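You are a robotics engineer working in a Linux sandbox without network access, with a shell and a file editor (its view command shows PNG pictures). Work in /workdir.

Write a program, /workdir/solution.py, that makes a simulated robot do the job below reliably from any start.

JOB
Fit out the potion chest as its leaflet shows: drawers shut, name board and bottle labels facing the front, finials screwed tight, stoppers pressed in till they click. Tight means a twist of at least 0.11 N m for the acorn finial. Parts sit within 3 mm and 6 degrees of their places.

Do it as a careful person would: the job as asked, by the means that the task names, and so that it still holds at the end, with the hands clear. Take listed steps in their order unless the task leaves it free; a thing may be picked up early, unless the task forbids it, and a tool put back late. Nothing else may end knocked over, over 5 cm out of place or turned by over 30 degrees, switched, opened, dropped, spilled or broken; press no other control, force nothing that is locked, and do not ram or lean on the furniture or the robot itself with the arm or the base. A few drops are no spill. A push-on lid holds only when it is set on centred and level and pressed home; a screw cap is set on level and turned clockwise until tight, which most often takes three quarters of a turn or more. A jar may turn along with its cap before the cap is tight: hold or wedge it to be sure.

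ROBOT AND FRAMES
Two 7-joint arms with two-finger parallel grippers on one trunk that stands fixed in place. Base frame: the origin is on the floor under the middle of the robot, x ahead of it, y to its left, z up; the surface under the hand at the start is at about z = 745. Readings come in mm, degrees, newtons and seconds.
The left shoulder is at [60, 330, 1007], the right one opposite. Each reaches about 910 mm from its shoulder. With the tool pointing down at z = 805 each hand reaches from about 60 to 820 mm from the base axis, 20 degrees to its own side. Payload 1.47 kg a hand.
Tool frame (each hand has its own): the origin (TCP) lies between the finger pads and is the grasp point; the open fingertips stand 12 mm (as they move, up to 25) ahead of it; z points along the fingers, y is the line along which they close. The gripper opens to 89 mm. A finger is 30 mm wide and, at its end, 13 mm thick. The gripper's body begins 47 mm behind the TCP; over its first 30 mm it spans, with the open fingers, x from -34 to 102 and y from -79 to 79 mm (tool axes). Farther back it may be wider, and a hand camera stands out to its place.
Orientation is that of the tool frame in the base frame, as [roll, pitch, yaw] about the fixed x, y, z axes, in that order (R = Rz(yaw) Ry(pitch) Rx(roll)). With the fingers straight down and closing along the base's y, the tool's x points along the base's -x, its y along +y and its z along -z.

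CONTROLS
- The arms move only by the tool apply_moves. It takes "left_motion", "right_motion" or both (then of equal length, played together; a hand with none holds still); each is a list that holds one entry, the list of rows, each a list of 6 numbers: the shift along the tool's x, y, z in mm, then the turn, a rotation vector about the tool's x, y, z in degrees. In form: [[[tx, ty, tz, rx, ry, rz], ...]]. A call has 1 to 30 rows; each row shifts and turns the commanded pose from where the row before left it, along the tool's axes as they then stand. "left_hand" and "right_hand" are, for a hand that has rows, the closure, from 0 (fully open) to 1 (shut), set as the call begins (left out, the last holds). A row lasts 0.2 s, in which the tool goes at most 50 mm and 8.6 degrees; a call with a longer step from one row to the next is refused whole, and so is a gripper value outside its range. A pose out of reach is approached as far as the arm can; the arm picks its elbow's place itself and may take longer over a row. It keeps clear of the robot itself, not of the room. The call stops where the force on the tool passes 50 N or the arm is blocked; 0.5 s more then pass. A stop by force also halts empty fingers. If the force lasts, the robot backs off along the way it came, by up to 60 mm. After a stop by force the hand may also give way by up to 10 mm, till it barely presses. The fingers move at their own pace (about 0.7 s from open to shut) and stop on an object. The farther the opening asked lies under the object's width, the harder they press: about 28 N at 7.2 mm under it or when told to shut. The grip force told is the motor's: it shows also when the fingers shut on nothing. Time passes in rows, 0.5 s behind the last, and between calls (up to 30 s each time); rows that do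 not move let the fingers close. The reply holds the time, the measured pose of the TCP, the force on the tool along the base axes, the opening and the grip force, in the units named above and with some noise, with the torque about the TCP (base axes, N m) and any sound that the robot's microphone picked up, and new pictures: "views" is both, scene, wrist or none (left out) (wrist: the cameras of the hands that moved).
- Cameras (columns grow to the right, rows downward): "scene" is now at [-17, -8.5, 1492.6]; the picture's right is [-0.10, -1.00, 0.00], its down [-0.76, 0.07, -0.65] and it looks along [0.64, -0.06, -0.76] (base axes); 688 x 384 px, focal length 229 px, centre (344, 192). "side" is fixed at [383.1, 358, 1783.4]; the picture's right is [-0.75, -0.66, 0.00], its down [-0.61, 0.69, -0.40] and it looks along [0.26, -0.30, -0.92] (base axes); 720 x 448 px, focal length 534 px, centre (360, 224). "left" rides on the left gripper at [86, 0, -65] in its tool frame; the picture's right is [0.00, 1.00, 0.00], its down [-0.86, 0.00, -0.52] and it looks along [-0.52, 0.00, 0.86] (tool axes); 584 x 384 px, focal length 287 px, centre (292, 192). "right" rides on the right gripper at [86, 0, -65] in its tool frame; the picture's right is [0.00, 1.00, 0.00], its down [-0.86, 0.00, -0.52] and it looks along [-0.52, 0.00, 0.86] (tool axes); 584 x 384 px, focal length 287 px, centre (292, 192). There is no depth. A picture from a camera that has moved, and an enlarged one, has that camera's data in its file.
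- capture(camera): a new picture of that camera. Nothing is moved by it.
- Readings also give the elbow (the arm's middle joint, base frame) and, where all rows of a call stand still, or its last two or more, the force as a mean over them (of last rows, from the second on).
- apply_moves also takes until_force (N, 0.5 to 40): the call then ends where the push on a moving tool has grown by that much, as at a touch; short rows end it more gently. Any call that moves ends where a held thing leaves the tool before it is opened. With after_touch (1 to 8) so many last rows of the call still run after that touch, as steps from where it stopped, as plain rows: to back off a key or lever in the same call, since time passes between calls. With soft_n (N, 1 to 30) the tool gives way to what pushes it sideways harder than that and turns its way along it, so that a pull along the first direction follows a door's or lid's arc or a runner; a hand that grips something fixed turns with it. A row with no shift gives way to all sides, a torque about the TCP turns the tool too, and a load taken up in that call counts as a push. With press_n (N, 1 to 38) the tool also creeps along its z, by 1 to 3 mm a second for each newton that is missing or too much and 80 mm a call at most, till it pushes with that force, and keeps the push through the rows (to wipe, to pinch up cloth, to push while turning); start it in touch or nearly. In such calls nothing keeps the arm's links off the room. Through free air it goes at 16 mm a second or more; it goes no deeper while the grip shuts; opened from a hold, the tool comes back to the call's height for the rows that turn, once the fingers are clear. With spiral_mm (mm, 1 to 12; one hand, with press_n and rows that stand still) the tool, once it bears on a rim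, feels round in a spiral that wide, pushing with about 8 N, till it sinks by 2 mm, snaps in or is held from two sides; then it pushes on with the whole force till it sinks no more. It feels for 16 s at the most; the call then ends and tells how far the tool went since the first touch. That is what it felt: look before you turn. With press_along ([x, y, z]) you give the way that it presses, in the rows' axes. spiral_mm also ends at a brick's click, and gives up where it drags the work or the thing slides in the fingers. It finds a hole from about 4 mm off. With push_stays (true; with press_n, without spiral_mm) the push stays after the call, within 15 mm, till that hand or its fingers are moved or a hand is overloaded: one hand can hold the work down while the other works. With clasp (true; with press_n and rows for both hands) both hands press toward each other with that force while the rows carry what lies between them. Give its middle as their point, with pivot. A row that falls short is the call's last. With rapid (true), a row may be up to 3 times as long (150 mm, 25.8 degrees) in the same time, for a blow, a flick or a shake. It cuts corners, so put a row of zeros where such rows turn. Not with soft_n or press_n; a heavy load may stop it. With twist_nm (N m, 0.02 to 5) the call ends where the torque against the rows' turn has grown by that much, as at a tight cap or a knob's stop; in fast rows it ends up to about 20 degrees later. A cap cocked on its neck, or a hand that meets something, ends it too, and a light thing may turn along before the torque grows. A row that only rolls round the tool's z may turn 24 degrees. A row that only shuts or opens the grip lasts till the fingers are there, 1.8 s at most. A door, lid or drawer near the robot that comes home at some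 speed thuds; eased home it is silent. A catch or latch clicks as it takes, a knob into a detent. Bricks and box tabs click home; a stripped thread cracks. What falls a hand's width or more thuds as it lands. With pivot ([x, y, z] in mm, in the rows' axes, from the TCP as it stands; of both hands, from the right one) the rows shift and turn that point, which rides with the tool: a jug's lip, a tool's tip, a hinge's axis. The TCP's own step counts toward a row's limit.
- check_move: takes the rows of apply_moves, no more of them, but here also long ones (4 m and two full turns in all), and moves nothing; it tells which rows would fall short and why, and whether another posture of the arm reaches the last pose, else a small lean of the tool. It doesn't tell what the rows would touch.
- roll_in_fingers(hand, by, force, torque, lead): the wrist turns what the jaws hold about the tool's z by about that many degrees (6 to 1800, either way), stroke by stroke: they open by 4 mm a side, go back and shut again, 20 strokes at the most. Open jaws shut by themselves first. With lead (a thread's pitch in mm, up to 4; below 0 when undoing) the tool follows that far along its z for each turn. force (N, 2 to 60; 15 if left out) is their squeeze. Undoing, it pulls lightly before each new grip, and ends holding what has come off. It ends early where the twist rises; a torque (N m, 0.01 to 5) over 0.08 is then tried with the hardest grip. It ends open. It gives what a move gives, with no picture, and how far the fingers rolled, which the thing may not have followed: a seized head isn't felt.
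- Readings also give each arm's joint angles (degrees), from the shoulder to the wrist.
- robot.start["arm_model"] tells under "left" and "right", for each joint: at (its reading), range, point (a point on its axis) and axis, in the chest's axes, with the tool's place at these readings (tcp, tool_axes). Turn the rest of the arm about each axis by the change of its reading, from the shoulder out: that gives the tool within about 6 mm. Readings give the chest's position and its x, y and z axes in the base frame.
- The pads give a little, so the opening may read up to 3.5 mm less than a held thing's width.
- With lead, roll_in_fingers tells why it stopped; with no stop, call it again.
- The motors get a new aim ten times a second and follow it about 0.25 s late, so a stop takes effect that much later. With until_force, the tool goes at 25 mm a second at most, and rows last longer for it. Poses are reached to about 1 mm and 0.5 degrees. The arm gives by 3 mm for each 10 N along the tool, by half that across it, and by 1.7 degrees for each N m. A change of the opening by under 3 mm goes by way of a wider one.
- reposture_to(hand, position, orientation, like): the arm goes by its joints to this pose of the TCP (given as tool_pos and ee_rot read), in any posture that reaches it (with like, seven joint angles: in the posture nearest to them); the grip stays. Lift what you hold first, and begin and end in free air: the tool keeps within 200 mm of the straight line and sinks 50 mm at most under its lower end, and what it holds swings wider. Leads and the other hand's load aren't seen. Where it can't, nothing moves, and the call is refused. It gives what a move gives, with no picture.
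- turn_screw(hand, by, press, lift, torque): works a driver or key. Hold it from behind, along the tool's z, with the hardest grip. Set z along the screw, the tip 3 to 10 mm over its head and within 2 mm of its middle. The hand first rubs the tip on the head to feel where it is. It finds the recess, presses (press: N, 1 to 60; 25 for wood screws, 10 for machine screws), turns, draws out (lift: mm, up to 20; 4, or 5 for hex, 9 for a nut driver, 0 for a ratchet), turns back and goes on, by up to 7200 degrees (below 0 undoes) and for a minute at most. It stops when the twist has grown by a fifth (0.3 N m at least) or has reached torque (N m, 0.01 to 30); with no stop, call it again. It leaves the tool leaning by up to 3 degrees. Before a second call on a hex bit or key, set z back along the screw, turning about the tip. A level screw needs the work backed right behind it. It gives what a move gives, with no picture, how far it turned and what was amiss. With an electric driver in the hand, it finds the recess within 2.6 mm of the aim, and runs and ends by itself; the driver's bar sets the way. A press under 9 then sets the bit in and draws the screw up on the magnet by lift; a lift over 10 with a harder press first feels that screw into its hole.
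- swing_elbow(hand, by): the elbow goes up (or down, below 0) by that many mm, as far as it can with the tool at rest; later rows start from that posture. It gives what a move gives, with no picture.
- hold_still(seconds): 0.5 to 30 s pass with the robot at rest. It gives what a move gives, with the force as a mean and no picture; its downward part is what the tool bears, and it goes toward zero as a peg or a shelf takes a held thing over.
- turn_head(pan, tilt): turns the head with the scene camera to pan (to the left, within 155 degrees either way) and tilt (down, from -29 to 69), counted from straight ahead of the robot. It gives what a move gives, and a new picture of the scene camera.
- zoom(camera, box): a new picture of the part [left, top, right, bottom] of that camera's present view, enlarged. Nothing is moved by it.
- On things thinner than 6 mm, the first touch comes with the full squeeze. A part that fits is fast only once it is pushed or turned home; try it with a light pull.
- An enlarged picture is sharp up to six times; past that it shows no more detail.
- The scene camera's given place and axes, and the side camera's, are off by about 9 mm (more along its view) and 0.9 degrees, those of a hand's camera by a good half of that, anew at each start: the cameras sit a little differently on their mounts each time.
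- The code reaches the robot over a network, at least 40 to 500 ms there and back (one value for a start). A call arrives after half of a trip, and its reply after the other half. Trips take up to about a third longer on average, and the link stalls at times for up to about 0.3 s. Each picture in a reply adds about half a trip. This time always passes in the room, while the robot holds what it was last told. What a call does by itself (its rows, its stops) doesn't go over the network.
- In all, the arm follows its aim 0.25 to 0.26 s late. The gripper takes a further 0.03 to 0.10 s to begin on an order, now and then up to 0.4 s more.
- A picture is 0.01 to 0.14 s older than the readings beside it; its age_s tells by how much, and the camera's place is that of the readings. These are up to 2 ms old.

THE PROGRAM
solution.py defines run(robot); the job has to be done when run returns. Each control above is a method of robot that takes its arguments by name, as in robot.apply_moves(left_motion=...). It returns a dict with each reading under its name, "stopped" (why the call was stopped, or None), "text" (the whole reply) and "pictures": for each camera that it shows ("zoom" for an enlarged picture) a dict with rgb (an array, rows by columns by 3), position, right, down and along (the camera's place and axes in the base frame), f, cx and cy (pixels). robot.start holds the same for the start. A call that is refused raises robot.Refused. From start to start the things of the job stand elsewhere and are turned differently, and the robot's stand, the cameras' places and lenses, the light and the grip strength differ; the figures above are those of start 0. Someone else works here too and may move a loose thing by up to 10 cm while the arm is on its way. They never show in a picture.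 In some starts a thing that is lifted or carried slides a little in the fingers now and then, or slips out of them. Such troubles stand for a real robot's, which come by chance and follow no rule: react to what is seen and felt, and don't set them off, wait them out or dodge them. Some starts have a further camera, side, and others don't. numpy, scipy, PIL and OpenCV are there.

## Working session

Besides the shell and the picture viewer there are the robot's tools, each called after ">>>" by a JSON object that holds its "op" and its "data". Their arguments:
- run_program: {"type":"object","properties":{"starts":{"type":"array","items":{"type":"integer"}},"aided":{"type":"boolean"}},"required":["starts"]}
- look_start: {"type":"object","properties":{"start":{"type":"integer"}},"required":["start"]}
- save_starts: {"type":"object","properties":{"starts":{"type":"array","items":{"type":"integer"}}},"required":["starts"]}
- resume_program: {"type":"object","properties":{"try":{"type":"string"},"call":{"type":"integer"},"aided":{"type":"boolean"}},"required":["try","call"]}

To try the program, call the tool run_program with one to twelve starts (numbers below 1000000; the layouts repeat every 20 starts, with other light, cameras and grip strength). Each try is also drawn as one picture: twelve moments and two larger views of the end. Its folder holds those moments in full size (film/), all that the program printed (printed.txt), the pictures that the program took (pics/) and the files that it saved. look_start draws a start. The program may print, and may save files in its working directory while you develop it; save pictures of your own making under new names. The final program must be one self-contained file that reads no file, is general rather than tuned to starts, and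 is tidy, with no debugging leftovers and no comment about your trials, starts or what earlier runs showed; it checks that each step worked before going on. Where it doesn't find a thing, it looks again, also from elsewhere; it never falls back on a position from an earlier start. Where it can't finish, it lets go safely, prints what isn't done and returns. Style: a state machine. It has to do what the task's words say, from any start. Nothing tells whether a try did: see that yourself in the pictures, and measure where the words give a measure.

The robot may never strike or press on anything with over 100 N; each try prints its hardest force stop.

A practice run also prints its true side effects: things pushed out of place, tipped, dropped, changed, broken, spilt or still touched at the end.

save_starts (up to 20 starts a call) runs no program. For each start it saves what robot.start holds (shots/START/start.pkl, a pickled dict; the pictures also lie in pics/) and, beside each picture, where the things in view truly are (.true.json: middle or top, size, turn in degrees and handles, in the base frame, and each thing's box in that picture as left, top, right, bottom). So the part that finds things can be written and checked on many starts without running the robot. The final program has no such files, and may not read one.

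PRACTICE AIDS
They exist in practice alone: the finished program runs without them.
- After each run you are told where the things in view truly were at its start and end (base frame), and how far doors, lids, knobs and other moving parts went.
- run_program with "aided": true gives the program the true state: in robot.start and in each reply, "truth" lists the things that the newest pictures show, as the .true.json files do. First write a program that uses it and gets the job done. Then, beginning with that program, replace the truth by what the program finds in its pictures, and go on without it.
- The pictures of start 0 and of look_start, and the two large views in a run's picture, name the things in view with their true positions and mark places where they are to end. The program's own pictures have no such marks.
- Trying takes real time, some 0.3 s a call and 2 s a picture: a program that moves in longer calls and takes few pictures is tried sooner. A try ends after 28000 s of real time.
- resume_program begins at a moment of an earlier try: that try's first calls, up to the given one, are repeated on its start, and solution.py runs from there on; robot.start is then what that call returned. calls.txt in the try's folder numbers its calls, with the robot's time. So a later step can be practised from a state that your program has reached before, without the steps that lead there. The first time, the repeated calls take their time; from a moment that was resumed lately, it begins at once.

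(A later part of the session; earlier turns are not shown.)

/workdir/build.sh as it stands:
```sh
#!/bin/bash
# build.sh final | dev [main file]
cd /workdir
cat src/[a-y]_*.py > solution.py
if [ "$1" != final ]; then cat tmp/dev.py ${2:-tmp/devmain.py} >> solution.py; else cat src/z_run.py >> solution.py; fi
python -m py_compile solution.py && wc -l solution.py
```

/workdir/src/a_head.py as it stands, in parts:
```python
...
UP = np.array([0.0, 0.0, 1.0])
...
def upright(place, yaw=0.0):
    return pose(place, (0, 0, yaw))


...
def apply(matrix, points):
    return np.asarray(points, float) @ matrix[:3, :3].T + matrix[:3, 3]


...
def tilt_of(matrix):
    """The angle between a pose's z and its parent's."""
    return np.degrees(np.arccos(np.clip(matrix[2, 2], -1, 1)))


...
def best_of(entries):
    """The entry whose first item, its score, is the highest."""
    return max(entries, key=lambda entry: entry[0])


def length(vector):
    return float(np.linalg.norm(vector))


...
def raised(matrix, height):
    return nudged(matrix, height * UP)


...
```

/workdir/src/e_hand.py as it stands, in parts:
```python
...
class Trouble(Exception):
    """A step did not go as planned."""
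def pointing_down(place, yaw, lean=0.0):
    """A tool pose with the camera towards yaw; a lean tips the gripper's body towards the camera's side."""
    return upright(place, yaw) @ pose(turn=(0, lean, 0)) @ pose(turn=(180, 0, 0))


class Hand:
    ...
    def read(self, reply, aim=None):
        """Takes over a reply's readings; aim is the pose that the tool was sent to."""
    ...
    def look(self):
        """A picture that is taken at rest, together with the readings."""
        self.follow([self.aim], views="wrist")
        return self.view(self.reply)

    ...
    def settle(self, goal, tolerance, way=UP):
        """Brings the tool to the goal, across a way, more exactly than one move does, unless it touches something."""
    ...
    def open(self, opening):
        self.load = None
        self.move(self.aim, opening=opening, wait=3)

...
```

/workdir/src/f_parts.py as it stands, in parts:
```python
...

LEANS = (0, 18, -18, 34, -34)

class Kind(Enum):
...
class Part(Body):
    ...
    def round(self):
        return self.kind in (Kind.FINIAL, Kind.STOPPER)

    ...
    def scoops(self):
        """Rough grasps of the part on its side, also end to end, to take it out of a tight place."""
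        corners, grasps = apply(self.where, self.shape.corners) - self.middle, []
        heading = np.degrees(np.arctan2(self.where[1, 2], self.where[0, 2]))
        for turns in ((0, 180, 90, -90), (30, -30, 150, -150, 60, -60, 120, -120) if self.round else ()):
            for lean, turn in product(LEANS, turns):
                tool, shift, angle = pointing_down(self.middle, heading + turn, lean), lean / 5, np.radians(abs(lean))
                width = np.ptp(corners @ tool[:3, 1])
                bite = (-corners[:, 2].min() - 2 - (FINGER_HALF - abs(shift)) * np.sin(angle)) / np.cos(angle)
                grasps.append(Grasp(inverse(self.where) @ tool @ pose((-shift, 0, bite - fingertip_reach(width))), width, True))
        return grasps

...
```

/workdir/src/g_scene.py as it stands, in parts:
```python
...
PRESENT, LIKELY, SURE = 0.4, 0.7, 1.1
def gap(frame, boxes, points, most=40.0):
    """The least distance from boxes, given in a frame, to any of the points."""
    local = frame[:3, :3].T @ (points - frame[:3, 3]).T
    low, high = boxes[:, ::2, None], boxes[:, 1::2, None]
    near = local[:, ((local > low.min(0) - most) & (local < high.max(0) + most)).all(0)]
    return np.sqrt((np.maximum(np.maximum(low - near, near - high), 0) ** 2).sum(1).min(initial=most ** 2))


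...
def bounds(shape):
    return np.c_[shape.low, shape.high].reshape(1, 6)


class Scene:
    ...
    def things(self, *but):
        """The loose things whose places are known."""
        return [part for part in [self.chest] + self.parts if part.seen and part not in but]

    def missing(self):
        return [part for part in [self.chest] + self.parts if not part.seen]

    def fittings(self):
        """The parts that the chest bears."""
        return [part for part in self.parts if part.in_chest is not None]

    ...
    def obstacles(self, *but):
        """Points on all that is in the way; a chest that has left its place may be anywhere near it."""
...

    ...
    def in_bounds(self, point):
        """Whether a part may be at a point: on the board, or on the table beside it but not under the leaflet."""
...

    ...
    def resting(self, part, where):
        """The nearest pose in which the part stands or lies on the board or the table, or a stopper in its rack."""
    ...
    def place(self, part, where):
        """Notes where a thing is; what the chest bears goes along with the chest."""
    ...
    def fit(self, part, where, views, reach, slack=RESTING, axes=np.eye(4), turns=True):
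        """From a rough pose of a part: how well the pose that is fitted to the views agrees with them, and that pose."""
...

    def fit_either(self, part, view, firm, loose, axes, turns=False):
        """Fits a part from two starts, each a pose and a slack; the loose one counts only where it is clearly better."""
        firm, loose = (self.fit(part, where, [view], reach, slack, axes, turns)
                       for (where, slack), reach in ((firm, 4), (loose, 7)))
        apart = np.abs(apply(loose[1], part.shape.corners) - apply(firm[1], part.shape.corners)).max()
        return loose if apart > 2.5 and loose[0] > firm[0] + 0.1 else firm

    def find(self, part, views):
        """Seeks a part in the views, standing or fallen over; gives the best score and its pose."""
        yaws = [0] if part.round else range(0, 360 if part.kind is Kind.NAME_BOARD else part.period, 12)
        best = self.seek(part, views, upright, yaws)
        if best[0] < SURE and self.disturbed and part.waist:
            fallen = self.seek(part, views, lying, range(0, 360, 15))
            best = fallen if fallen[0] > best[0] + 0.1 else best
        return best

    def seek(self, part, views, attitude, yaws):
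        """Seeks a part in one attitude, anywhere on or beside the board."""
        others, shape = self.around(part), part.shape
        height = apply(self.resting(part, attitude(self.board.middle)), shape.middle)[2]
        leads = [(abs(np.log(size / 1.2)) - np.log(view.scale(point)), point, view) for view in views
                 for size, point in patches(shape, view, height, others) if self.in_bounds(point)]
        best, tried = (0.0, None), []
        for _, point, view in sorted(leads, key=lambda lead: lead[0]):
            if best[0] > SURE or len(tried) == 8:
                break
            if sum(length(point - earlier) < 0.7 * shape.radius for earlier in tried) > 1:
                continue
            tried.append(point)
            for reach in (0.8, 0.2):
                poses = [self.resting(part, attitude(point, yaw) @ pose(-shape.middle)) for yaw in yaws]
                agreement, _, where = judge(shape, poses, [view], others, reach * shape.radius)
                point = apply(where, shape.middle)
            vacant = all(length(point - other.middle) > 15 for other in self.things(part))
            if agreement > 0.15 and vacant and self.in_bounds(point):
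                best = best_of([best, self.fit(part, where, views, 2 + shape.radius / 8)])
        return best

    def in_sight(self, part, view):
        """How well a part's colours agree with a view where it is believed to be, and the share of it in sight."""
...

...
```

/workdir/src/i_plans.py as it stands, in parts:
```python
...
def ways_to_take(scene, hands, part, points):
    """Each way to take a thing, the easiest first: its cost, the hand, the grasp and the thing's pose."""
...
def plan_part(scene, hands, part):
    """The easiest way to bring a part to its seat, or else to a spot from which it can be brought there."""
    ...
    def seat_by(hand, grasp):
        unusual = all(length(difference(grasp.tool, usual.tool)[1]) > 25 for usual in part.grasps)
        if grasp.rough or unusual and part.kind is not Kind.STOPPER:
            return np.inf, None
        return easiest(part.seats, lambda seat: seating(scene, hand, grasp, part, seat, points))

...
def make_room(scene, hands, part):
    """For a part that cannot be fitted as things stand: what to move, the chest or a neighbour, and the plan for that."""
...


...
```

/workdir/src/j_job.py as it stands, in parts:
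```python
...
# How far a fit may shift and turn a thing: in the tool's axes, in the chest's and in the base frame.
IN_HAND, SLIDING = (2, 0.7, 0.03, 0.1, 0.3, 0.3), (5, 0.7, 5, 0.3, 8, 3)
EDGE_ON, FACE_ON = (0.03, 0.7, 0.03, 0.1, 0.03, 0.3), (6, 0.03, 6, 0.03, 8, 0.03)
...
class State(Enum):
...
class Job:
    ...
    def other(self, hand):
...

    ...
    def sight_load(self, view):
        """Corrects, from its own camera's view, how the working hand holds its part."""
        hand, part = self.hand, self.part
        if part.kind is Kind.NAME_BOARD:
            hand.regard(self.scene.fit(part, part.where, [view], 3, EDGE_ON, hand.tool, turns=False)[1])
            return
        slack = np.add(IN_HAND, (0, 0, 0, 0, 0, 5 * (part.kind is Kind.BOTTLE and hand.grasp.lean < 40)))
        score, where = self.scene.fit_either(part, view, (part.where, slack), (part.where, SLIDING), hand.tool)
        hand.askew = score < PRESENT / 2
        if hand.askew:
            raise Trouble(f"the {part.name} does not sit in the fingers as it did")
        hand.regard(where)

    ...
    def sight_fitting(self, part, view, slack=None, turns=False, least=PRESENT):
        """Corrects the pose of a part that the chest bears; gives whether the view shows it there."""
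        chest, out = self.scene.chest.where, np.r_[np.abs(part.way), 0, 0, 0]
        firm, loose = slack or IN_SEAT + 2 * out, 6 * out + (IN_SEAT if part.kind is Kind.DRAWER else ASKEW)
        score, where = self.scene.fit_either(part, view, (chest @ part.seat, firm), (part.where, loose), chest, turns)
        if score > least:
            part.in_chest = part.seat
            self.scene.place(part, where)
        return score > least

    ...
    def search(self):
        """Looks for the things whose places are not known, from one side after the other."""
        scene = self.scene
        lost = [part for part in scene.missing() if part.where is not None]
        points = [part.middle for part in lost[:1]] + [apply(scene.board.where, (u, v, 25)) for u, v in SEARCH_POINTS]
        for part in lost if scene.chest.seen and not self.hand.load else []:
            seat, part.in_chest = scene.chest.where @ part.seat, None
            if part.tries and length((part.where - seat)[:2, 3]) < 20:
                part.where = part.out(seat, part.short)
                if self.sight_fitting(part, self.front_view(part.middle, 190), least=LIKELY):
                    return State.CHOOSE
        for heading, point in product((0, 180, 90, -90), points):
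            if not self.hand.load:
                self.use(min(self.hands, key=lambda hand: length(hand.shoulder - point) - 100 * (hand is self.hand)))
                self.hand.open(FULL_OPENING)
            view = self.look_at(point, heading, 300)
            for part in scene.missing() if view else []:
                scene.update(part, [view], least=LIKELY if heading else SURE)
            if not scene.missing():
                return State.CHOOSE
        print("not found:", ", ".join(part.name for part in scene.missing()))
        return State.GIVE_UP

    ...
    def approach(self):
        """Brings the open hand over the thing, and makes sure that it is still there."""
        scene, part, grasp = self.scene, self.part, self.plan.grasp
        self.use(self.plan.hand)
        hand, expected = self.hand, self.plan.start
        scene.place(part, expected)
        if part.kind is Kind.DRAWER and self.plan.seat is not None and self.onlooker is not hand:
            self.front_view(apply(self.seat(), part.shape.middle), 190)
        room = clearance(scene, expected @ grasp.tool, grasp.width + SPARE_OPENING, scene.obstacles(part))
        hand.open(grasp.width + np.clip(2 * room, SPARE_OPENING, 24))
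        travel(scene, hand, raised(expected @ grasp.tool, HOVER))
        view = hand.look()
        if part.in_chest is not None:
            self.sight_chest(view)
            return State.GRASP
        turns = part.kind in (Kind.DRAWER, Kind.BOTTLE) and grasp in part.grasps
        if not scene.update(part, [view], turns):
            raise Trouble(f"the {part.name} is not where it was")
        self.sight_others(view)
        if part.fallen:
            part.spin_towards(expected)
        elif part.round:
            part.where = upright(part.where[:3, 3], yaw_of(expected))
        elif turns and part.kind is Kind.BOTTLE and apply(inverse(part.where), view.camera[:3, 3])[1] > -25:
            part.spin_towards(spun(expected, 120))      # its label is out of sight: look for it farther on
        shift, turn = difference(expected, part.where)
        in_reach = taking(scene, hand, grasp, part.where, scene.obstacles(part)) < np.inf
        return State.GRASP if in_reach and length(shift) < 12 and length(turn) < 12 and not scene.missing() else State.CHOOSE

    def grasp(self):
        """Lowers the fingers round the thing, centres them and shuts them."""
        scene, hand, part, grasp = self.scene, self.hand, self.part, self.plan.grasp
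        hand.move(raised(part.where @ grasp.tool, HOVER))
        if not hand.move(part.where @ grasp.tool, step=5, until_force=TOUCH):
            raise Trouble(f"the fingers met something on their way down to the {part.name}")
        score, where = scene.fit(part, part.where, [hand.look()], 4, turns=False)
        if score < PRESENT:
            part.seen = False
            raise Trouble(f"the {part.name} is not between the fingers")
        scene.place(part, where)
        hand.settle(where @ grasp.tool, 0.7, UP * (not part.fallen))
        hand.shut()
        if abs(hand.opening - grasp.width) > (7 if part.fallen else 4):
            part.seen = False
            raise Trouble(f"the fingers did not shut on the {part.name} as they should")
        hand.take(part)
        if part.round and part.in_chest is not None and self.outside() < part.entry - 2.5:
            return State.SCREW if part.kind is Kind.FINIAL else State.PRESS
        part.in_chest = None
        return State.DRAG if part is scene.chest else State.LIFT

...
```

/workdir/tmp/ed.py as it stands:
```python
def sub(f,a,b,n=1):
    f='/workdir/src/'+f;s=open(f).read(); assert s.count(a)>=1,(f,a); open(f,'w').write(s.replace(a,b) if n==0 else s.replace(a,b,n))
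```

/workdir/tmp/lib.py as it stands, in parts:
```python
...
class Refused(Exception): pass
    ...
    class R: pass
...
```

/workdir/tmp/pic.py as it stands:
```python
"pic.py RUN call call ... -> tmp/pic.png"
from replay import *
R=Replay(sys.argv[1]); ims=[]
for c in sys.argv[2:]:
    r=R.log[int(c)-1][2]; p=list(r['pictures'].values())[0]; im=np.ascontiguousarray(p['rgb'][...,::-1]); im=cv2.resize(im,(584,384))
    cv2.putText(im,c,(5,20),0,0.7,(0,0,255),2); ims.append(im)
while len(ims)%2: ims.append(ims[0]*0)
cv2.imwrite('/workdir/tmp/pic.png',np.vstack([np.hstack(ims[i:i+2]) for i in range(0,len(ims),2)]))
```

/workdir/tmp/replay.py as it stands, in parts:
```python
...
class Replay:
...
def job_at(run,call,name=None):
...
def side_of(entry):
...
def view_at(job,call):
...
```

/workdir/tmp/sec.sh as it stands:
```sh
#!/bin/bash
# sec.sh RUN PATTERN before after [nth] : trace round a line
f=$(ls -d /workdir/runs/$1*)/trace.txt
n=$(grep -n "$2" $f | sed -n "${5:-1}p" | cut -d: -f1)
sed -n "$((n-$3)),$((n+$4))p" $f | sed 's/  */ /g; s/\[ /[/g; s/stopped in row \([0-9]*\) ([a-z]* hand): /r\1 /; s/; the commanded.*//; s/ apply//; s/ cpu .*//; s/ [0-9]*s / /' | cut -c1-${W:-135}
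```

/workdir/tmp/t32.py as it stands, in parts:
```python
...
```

```bash
cd /workdir/tmp; python - <<'EOF'
from ed import sub
sub('f_parts.py','''        heading = np.degrees(np.arctan2(self.where[1, 2], self.where[0, 2]))
''','''        heading = np.degrees(np.arctan2(self.where[1, 2], self.where[0, 2]))
        stances = [(lean, lean / 5) for lean in LEANS] + [(0, 7), (0, -7)]
''')
sub('f_parts.py','''            for lean, turn in product(LEANS, turns):
                tool, shift, angle = pointing_down(self.middle, heading + turn, lean), lean / 5, np.radians(abs(lean))
''','''            for (lean, shift), turn in product(stances, turns):
                tool, angle = pointing_down(self.middle, heading + turn, lean), np.radians(abs(lean))
''')
sub('i_plans.py','''        if grasp.rough or unusual and part.kind is not Kind.STOPPER:
''','''        if grasp.rough or unusual and part.kind is not Kind.STOPPER or part.kind is Kind.FINIAL and grasp in part.spares:
''')
sub('g_scene.py','''            vacant = all(length(point - other.middle) > 15 for other in self.things(part))
            if agreement > 0.15 and vacant and self.in_bounds(point):
                best = best_of([best, self.fit(part, where, views, 2 + shape.radius / 8)])
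        return best
''','''            if agreement > 0.15 and self.vacant(part, where):
                best = best_of([best, self.fit(part, where, views, 2 + shape.radius / 8)])
        return best

    def vacant(self, part, where):
        """Whether a part may be at a pose: within bounds, not inside another thing, and in a holder only upright."""
        middle = apply(where, part.shape.middle)
        holders = np.vstack([bounds(self.rack), bounds(self.stand)])
        return (self.in_bounds(middle) and all(length(middle - other.middle) > 15 for other in self.things(part))
                and (tilt_of(where) < 45 or gap(self.board.where, holders, middle[None]) > 6))
''')
sub('j_job.py','''        for heading, point in product((0, 180, 90, -90), points):''','''        for count, (heading, point) in enumerate(product((0, 180, 90, -90), points)):''')
sub('j_job.py','''least=LIKELY if heading else SURE)''','''least=max(SURE - 0.05 * count, LIKELY))''')
sub('j_job.py','''        return State.GRASP if in_reach and length(shift) < 12 and length(turn) < 12 and not scene.missing() else State.CHOOSE
''','''        as_planned = length(shift) < 12 and length(turn) < (12 if part.tries < 4 else 45)
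        return State.GRASP if in_reach and as_planned and not scene.missing() else State.CHOOSE
''')
sub('j_job.py','''        score, where = scene.fit(part, part.where, [hand.look()], 4, turns=False)
        if score < PRESENT:
            part.seen = False
            raise Trouble(f"the {part.name} is not between the fingers")
        scene.place(part, where)
        hand.settle(where @ grasp.tool, 0.7, UP * (not part.fallen))
''','''        view = hand.look()
        score, where = scene.fit(part, part.where, [view], 4, turns=False)
        if score > PRESENT:
            scene.place(part, where)
        elif scene.in_sight(part, view)[1] > 0.3:
            part.seen = False
            raise Trouble(f"the {part.name} is not between the fingers")
        hand.settle(part.where @ grasp.tool, 0.7, UP * (not part.fallen))
''')
EOF
cd ..; ./build.sh dev; cd tmp; python t32.py | head -4; cat > t33.py <<'EOF'
from replay import *
job,st=job_at('037_start123',270,'GRASP');sc=job.scene;p=sc.parts[4];v=view_at(job,273);print(sc.in_sight(p,v))
job,st=job_at('037_start121',666,'SEARCH');sc=job.scene;p=sc.parts[13]
for c in (669,672,675,699):
    v=view_at(job,c);s,w=sc.find(p,[v]);print(c,round(s,2),w is not None and (apply(w,p.shape.middle),tilt_of(w)),[(t['centre'],t.get('tilt')) for t in v.truth if 'cork' in t['name'] and t['centre'][2]<800])
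    if c==669: sc.place(p,sc.resting(p,w));W=p.where;p.seen=False
sc.place(p,W);t=time.time();print(plan_part(sc,job.hands,p),make_room(sc,job.hands,p)[1],time.time()-t)
print(len(ways_to_take(sc,job.hands,sc.chest,np.vstack([sc.obstacles(sc.chest,*sc.fittings())]+[apply(q.where,q.shape.cloud) for q in sc.fittings()]))))
EOF
python t33.py; python pic.py 037_start121 672 678
```

```text
2257 solution.py
[[   0.99   -0.     -0.1   654.16]
 [   0.1     0.      0.99 -125.1 ]
 [   0.     -1.      0.    757.96]
 [   0.      0.      0.      1.  ]] 3 2 [ 541.39 -179.95  854.18] [ 73.55 191.74   4.01]
(np.float64(0.0), np.float64(0.0))
669 0.98 (array([ 458.72, -264.63,  764.51]), np.float64(90.00002212284285)) [([455.0, -264.0, 768.0], 139)]
672 0.93 (array([ 449.08, -262.15,  767.36]), np.float64(0.00010273348698341925)) [([455.0, -264.0, 768.0], 139)]
675 1.09 (array([ 449.44, -260.5 ,  767.36]), np.float64(1.3898428017007624e-05)) [([455.0, -264.0, 768.0], 139)]
699 0.0 False [([455.0, -264.0, 768.0], 139)]
None None 66.87145042419434
0
```

View /workdir/tmp/pic.png

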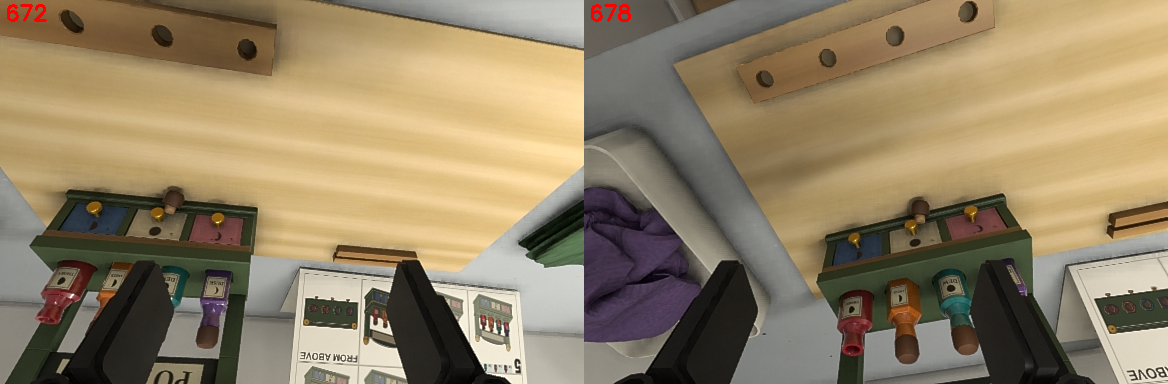

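```bash
cd /workdir/tmp; python - <<'EOF'
from ed import sub
sub('f_parts.py','LEANS = (0, 18, -18, 34, -34)','LEANS = (0, 18, -18, 34, -34, 50, -50)')
EOF
cd ..; ./build.sh dev; cd tmp; python t32.py | sed -n 5,7p; cat > t33.py <<'EOF'
from replay import *
job,st=job_at('037_start121',666,'SEARCH');sc=job.scene;p=sc.parts[13]
for c in (669,672,675,678):
    p.seen=False;v=view_at(job,c);s,w=sc.find(p,[v]);sc.place(p,sc.resting(p,w))
    t=time.time();pl=plan_part(sc,job.hands,p);print(c,round(tilt_of(w)),pl and (pl.hand.side,pl.grasp.rough,round(180-tilt_of(pl.start@pl.grasp.tool)),pl.seat is None),time.time()-t)
EOF
python t33.py; sed -n '/^def gripper_boxes/,/^$/p;/^def fingertip_reach/,/^$/p' ../solution.py
```

```text
2257 solution.py
0 []
2 [(np.float64(1.8), 'left', True), (np.float64(1.8), 'right', True)]
96 0 26 [np.float64(0.0), np.float64(0.0)] [False, True]
669 90 None 3.1326942443847656
672 0 ('left', False, 34, False) 10.189209222793579
675 0 None 9.064038038253784
678 0 None 9.732955694198608
def fingertip_reach(opening):
    """How far the fingertips stand ahead of the TCP; the finger links swing on an arc."""
    return np.sqrt(55 ** 2 - (opening / 2 - 9) ** 2) - 30.04

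def gripper_boxes(opening):
    """The gripper as boxes (x0, x1, y0, y1, z0, z1) in the tool's axes, the fingers first."""
    inner, tip = opening / 2, fingertip_reach(opening)
    one_side = [(-FINGER_HALF, FINGER_HALF, inner, inner + 13, tip - 32, tip), (-18, 18, inner, inner + 22, tip - 50, tip - 32),
                (-20, 20, inner, inner + 35, tip - 70, tip - 50)]
    boxes = [(x0, x1, *sorted((side * y0, side * y1)), z0, z1)
             for x0, x1, y0, y1, z0, z1 in one_side for side in (1, -1)]
    body = [(-30, 30, -52, 52, -84, -47), (-40, 40, -54, 54, -155, -84), (-50, 50, -50, 50, -310, -155)]
    knuckles, plug = (-9, 9, -89, 89, -94, -44), (-57, -30, -20, 20, -124, -81)
    camera = [(66, 112, -21, 21, -104, -56), (34, 100, -12, 12, -135, -88)]
    return np.array(boxes + body + [knuckles, plug] + camera, float)
```

```bash
cd /workdir/tmp; cat t30.py; sed -n '/^def solve/,$p' t27.py | head -40; cat lib.py | head -12
```

```text
"fallen parts: plans at random places"
from t27 import *
rng=np.random.default_rng(int(sys.argv[1]))
for s in map(int,sys.argv[2:]):
    sc,H=truescene(s);out=f'{s}: '
    for p in sc.parts:
        if p.waist and rng.random()<.45:
            S=state(sc);t=time.time()
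            for _ in range(200):
                W=sc.resting(p,lying(p.middle+(sc.chest.middle-p.middle)*rng.uniform(0,.6)+rng.normal(0,50,3)*(1,1,0),rng.uniform(0,360)))
                if vacant(sc,p,W): break
            sc.place(p,W);S1=state(sc);o,ok=solve(sc,H,p,rng);out+=f' {sc.parts.index(p)}{o.replace(p.name,"")}({time.time()-t:.0f}s)'
            if not ok: pickle.dump((s,S1,sc.parts.index(p)),open(f'fall_{sys.argv[1]}_{s}_{sc.parts.index(p)}.pkl','wb'))
            back(sc,S)
        if not p.done: solve(sc,H,p,rng)
    print(out,flush=True)
def solve(sc,H,p,rng):
    out=''
    for i in range(8):
        step=[q for q in sc.parts if not q.done and q.kind is p.kind]
        drag=plan_chest(sc,H) if p.kind in(Kind.DRAWER,Kind.NAME_BOARD) else None
        plans=chain([(sc.chest,drag)],((q,plan_part(sc,H,q)) for q in step))
        q,pl=next((e for e in plans if e[1]),None) or make_room(sc,H,step[0])
        if not pl: return out+f' {step[0].name} FAIL',False
        q.tries+=1
        if pl.seat is not None:
            q.in_chest=q.seat;q.done=True;sc.place(q,sc.chest.where@q.seat)
            if q is p: return out,True
        elif q is sc.chest:
            d=unit(pl.spot[:3,3]-q.where[:3,3]);sc.place(q,nudged(pl.spot,-rng.uniform(0,7)*d+rng.normal(0,1,3)*(1,1,0),rng.normal(0,1.2)*UP));out+=' D'
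        else: sc.place(q,pl.spot);out+=' >' if q is p else f' [{q.name[:6]}]'
    return out+f' {p.name} LOOP',False
def state(sc): return [(p.where,p.in_chest,p.done,p.tries) for p in [sc.chest]+sc.parts]
def back(sc,S):
    for p,s in zip([sc.chest]+sc.parts,S): p.where,p.in_chest,p.done,p.tries=s
if __name__=='__main__':
 seed=int(sys.argv[1])
 for s in map(int,sys.argv[2:]):
    rng=np.random.default_rng(seed*100+s);sc,H=truescene(s);t=time.time();line=f'{s}:'
    sc.place(sc.chest,nudged(sc.chest.where,rng.normal(0,1,3)*(1,1,0)))
    while todo:=[p for p in sc.parts if not p.done]:
        p=todo[0];S=state(sc)
        for k in range(1 if p.kind in(Kind.DRAWER,) else 0 if p.kind is Kind.NAME_BOARD else 3):
            for _ in range(200):
                a=rng.uniform(0,2*np.pi);W=nudged(p.where,rng.uniform(30,100)*np.array([np.cos(a),np.sin(a),0]),rng.uniform(-40,40)*UP);W[2,3]=sc.level
                if vacant(sc,p,W): break
            else: continue
            sc.place(p,W);S1=state(sc);o,ok=solve(sc,H,p,rng)
            if not ok: line+=f'\n   moved {p.name} to {apply(inverse(sc.board.where),W[:3,3])[:2].round()}:{o}';pickle.dump((s,S1,sc.parts.index(p)),open(f'fail_{seed}_{s}_{sc.parts.index(p)}_{k}.pkl','wb'))
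            elif '[' in o or 'D' in o: line+=f' ({sc.parts.index(p)}{o})'
            back(sc,S)
        o,ok=solve(sc,H,p,rng);line+=o
        if not ok: pickle.dump((s,S,sc.parts.index(p)),open(f'fail_{seed}_{s}_x.pkl','wb'));break
        sc.place(sc.chest,nudged(sc.chest.where,rng.normal(0,.4,3)*(1,1,0),rng.normal(0,.2)*UP))
    print(line,f'{time.time()-t:.0f}s',flush=True)
import glob,pickle,json,sys,os,time
for _f in sorted(glob.glob('/workdir/src/[a-y]_*.py')): exec(compile(open(_f).read(),_f,'exec'),globals())
np.set_printoptions(precision=2,suppress=True,linewidth=200)
sys.path.insert(0,'/workdir/tmp')
CAM=np.eye(4);CAM[:3,:3]=np.array([[0,1,0],[-.8555,0,-.5177],[-.5177,0,.8555]]).T;CAM[:3,3]=(86,0,-65)
SH={'potion chest':chest_shape(),'potions name board':name_board_shape(),'acorn finial':finial_shape(),'cork stopper':stopper_shape()}
for c in('pink','cream','blue'): SH[c+' chest drawer']=drawer_shape(c)
for c in BOTTLES: SH[c+' potion bottle']=bottle_shape(c)
def mkview(p,eye,w=89):
    v=View(p,eye);v.tool=v.nominal@inverse(CAM);v.blinds=[Body(finger_shape(round(w)),v.tool)];return v
def truebodies(T):
    out=[]
```

```bash
cd /workdir/tmp; cat > t34.py <<'EOF'
from replay import *
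import re
res={}
for d in sorted(glob.glob('/workdir/runs/03[67]_*')):
    run=os.path.basename(d);R=Replay(run)
    for n,st,S in R.states:
        if st in('LIFT','ALIGN') and S['part'] in(5,6) and S['plan']['seat'] is not None:
            g=S['plan']['grasp']['tool']
            if tilt_of(g)<175 or g[2,3]>36: continue
            job,_=job_at(run,n,st);h,p,sc=job.hand,job.part,job.scene;R=job.robot
            c=next((c for c in range(n+1,n+9) if side_of(R.log[c-1])),None)
            if c is None: continue
            try: v=view_at(job,c)
            except Exception as e: continue
            T=[t for t in v.truth if 'finial' in t['name'] and length(np.array(t['centre'])-p.middle)<15]
            if not T or length(T[0]['centre']-p.middle)>2.2: continue
            ref=sc.fit(p,p.where,[v],4,IN_HAND,h.tool,False)[1]
            for slide in (0,1.5,3,6,10):
                W=raised(ref,slide)
                firm=sc.fit(p,W,[v],4,IN_HAND,h.tool,False)
                for name,slack,margin,least in(('old',SLIDING,.1,2.5),('z',(.3,.7,5,.3,3,.3),-.1,2.0),('z1',(.3,.7,5,.3,8,.3),-.1,2.0)):
                    loose=sc.fit(p,W,[v],7,slack,h.tool,False)
                    apart=np.abs(apply(loose[1],p.shape.corners)-apply(firm[1],p.shape.corners)).max()
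                    o=loose if apart>least and loose[0]>firm[0]+margin else firm
                    e=(o[1][:3,3]-ref[:3,3])@h.tool[:3,:3];res.setdefault((slide,name),[]).append(np.abs(e[[0,2]]))
for k,v in sorted(res.items()): v=np.array(v);print(k,len(v),'x',np.percentile(v[:,0],[50,90,100]),'z',np.percentile(v[:,1],[50,90,100]))
EOF
python t34.py
```

```text
(0, 'old') 22 x [0.01 0.02 0.03] z [0. 0. 0.]
(0, 'z') 22 x [0.01 0.02 0.03] z [0. 0. 0.]
(0, 'z1') 22 x [0.01 0.02 0.03] z [0. 0. 0.]
(1.5, 'old') 22 x [1.23 1.45 1.48] z [1.5 1.5 1.9]
(1.5, 'z') 22 x [1.24 1.45 1.48] z [1.5 1.5 1.5]
(1.5, 'z1') 22 x [1.24 1.45 1.48] z [1.5 1.5 1.5]
(3, 'old') 22 x [1.11 2.71 2.78] z [1.57 3.   3.  ]
(3, 'z') 22 x [0.09 0.33 0.48] z [0.06 0.17 0.23]
(3, 'z1') 22 x [0.09 0.36 0.53] z [0.07 0.17 0.23]
(6, 'old') 22 x [1.42 5.94 8.1 ] z [3.52 6.   6.06]
(6, 'z') 22 x [0.1  0.39 0.49] z [0.08 0.23 0.74]
(6, 'z1') 22 x [0.12 0.5  0.8 ] z [0.07 0.22 0.68]
(10, 'old') 22 x [0.4  0.57 1.49] z [10. 10. 10.]
(10, 'z') 22 x [0.4  1.   1.49] z [10.   10.   11.77]
(10, 'z1') 22 x [1.34 2.67 3.51] z [10.   11.08 11.75]
```

```bash
cd /workdir/tmp; sed -i "s/S\['part'\] in(5,6)/S['part'] in eval(sys.argv[1])/; s/or g\[2,3\]>36/or g[2,3]>float(sys.argv[3])/; s/'finial' in t/sys.argv[2] in t/; s/(0,1.5,3,6,10)/(0,2,4,7,11)/" t34.py
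python - <<'EOF'
s=open('/workdir/tmp/t34.py').read()
s=s.replace("for name,slack,margin,least in(('old',SLIDING,.1,2.5),('z',(.3,.7,5,.3,3,.3),-.1,2.0),('z1',(.3,.7,5,.3,8,.3),-.1,2.0)):","for name,slack,margin,least,reach in(('old',SLIDING,.1,2.5,7),('z',(.3,.7,5,.3,5,.3),-.1,2.5,7),('z12',(.3,.7,5,.3,5,.3),-.1,2.5,13)):").replace("loose=sc.fit(p,W,[v],7,","loose=sc.fit(p,W,[v],reach,")
open('/workdir/tmp/t34.py','w').write(s)
EOF
(python t34.py "(5,6)" finial 36 > o1.txt &  python t34.py "(11,12,13,14)" cork 39.5 > o2.txt; wait); python t34.py "(7,8,9,10)" bottle 90 > o3.txt; tail -n 20 o1.txt o2.txt o3.txt
```

```text
==> o1.txt <==
(0, 'old') 22 x [0.01 0.02 0.03] z [0. 0. 0.]
(0, 'z') 22 x [0.01 0.02 0.03] z [0. 0. 0.]
(0, 'z12') 22 x [0.01 0.02 0.03] z [0. 0. 0.]
(2, 'old') 22 x [1.61 1.85 1.94] z [2.   2.   2.11]
(2, 'z') 22 x [1.62 1.89 1.94] z [2. 2. 2.]
(2, 'z12') 22 x [1.62 1.89 1.94] z [2. 2. 2.]
(4, 'old') 22 x [3.08 3.44 3.61] z [4. 4. 4.]
(4, 'z') 22 x [0.09 0.4  0.49] z [0.07 0.19 0.28]
(4, 'z12') 22 x [0.12 0.28 0.46] z [0.05 0.18 0.31]
(7, 'old') 22 x [2.37 5.59 7.67] z [6.46 7.   7.  ]
(7, 'z') 22 x [0.11 0.89 2.34] z [0.07 0.47 9.81]
(7, 'z12') 22 x [0.11 0.97 2.87] z [0.09 1.3  6.4 ]
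(11, 'old') 22 x [0.59 1.39 3.6 ] z [11. 11. 11.]
(11, 'z') 22 x [0.65 2.29 2.58] z [11.  11.  11.2]
(11, 'z12') 22 x [0.47 1.14 1.84] z [ 6.29 11.   11.  ]

==> o2.txt <==
(0, 'old') 10 x [0.   0.01 0.01] z [0. 0. 0.]
(0, 'z') 10 x [0.   0.01 0.01] z [0. 0. 0.]
(0, 'z12') 10 x [0.   0.01 0.01] z [0. 0. 0.]
(2, 'old') 10 x [1.71 1.72 1.73] z [2. 2. 2.]
(2, 'z') 10 x [1.71 1.72 1.73] z [2. 2. 2.]
(2, 'z12') 10 x [1.71 1.72 1.73] z [2. 2. 2.]
(4, 'old') 10 x [0.94 1.24 1.25] z [1.09 1.43 1.5 ]
(4, 'z') 10 x [0.14 0.24 0.27] z [0.09 0.14 0.15]
(4, 'z12') 10 x [0.14 0.24 0.27] z [0.09 0.14 0.15]
(7, 'old') 10 x [1.16 1.99 2.36] z [1.39 2.33 2.78]
(7, 'z') 10 x [0.15 0.24 0.28] z [0.09 0.15 0.16]
(7, 'z12') 10 x [0.15 0.25 0.29] z [0.09 0.15 0.16]
(11, 'old') 10 x [5.   7.51 9.94] z [ 5.96  9.02 11.91]
(11, 'z') 10 x [0.17 0.32 0.36] z [0.1 0.2 0.2]
(11, 'z12') 10 x [0.16 0.26 0.32] z [0.1  0.16 0.18]

==> o3.txt <==
(0, 'old') 8 x [0.08 0.16 0.17] z [0. 0. 0.]
(0, 'z') 8 x [0.08 0.16 0.17] z [0. 0. 0.]
(0, 'z12') 8 x [0.08 0.16 0.17] z [0. 0. 0.]
(2, 'old') 8 x [1.05 1.11 1.18] z [2. 2. 2.]
(2, 'z') 8 x [1.05 1.11 1.18] z [2. 2. 2.]
(2, 'z12') 8 x [1.05 1.11 1.18] z [2. 2. 2.]
(4, 'old') 8 x [0.29 0.99 2.39] z [0.22 2.31 4.  ]
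(4, 'z') 8 x [0.13 0.23 0.26] z [0.08 0.33 0.33]
(4, 'z12') 8 x [0.13 0.23 0.26] z [0.08 0.31 0.33]
(7, 'old') 8 x [1.08 1.85 2.75] z [1.66 4.46 6.64]
(7, 'z') 8 x [0.22 2.42 2.45] z [0.57 4.19 4.21]
(7, 'z12') 8 x [0.12 0.22 0.24] z [0.11 0.33 0.35]
(11, 'old') 8 x [3.46 3.87 4.22] z [5.21 6.43 6.97]
(11, 'z') 8 x [4.13 4.37 4.49] z [6.87 7.09 7.12]
(11, 'z12') 8 x [2.81 3.65 3.65] z [4.79 5.94 6.09]
```

```bash
cd /workdir/tmp; python - <<'EOF'
from ed import sub
sub('g_scene.py','''    def fit_either(self, part, view, firm, loose, axes, turns=False):
        """Fits a part from two starts, each a pose and a slack; the loose one counts only where it is clearly better."""
        firm, loose = (self.fit(part, where, [view], reach, slack, axes, turns)
                       for (where, slack), reach in ((firm, 4), (loose, 7)))
        apart = np.abs(apply(loose[1], part.shape.corners) - apply(firm[1], part.shape.corners)).max()
        return loose if apart > 2.5 and loose[0] > firm[0] + 0.1 else firm
''','''    def fit_either(self, part, view, firm, loose, axes, turns=False, margin=0.1):
        """Fits a part from two starts, each a pose, a reach and a slack; the loose one has to win by a margin."""
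        firm, loose = (self.fit(part, where, [view], reach, slack, axes, turns) for where, reach, slack in (firm, loose))
        apart = np.abs(apply(loose[1], part.shape.corners) - apply(firm[1], part.shape.corners)).max()
        return loose if apart > 2.5 and loose[0] > firm[0] + margin else firm
''')
sub('j_job.py','''        score, where = self.scene.fit_either(part, view, (part.where, slack), (part.where, SLIDING), hand.tool)
''','''        # A small part's size in the picture hardly tells its distance; where it has moved, it has most likely sunk.
        reach, loose, margin = (13, SINKING, -0.1) if part.round and hand.grasp.lean < 25 else (7, SLIDING, 0.1)
        score, where = self.scene.fit_either(part, view, (part.where, 4, slack), (part.where, reach, loose), hand.tool,
                                             margin=margin)
''')
sub('j_job.py','''(chest @ part.seat, firm), (part.where, loose), chest, turns)''','''(chest @ part.seat, 4, firm), (part.where, 7, loose), chest, turns)''')
sub('j_job.py','''IN_HAND, SLIDING = (2, 0.7, 0.03, 0.1, 0.3, 0.3), (5, 0.7, 5, 0.3, 8, 3)''','''IN_HAND, SLIDING, SINKING = (2, 0.7, 0.03, 0.1, 0.3, 0.3), (5, 0.7, 5, 0.3, 8, 3), (0.3, 0.7, 5, 0.3, 5, 0.3)''')
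EOF
cd ..; ./build.sh dev tmp/stress.py; cd tmp; tmp=1; W=150 ./sec.sh 037_start125 "did not shut on the right finial" 16 1;  W=150 ./sec.sh 037_start121 "right finial is not between" 12 1
```

```text
2288 solution.py
 fit right finial 1.22 [0.01 -0.69 0. ] [-0. 0. -0.58] @ [383.47 -155.29 770.46] -0.6
== CHOOSE call 312 right finial right
== APPROACH call 312 right finial right
313 r [321. -92.2 1001.4] F [1. -0.4 -0.7] w 39.6 J7 -114.1 
314 repos r [383.3 -155. 863.1] F [0. -0.3 0.2] w 39.6 J7 -1.5 
315 capture right 
 fit right finial 0.99 [-0.11 -0.54 -0. ] [0. 0. 2.79] @ [384. -155.12 770.46] 122.2
 fit right finial 1.14 [1.42 0.97 0. ] [0. -0. 2.09] @ [388.43 -153.87 770.46] 2.1
== GRASP call 315 right finial right
316 r [388.7 -153.9 862.9] F [1. 0.3 0.5] w 39.6 J7 -1.8 
317 r [388.6 -153.9 785.9] F [-0.8 -0.1 -0.3] w 39.6 J7 -1.3 3.0 
318 capture right [('acorn finial', [386.0, -152.0, 766.0], -170.0, 93), ('cork stopper', [327.0, -157.0, 770.0], 92.0, 0)] 
 fit right finial 1.00 [-1.23 0.59 0. ] [-0. -0. 1.61] @ [388.53 -155.24 770.46] 121.0
319 r [388.3 -154.8 784.9] F [0.2 -0.1 -0.2] w 39.6 J7 -1.9 
320 r [388.4 -155. 785. ] F [-0.4 -0.5 -1.1] w 39.6 J7 -2.8 
321 r [388.5 -154.8 785.2] F [-0.6 0.7 0. ] w 34.7 J7 -2.6 
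 TROUBLE the fingers did not shut on the right finial as they should
== RECOVER call 321 right finial right
 fit right finial 1.56 [-0.04 0.21 0. ] [0. 0. -2.88] @ [424.37 -146.75 770.56] -2.9
== CHOOSE call 274 right finial right
== APPROACH call 274 right finial right
275 r [304. -165.9 999.9] F [-0.1 -0.4 0.1] w 39.2 J7 -141.8 
276 repos r [424.7 -146.8 863.1] F [0.1 0.9 -0.1] w 39.2 J7 59.4 
277 capture right 
 fit right finial 1.43 [0.84 -0.77 -0. ] [0. 0. -1.92] @ [425.47 -146.46 770.55] 55.2
== GRASP call 277 right finial right
278 r [425. -146.5 863.3] F [0.1 -0.1 1.2] w 39.2 J7 59.4 
279 r [425.4 -146.6 784.8] F [0. 0.5 -0.4] w 39.2 J7 60.1 3.0 
280 capture right [('acorn finial', [425.0, -147.0, 770.0], 90.0, 0)] 
 fit right finial 0.00 [-0. 0. 0.] [0. 0. 0.] @ [425.47 -146.46 770.56] 57.1
 TROUBLE the right finial is not between the fingers
== RECOVER call 280 right finial right
```

```bash
cd /workdir/tmp; python - <<'EOF'
from ed import sub
sub('g_scene.py','''        if best[0] < SURE and self.disturbed and part.waist:''','''        if best[0] < SURE + 0.25 and self.disturbed and part.waist:''')
EOF
cd ..; ./build.sh dev tmp/stress.py; cp -r src tmp/src_bak6
```

```text
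2288 solution.py
```

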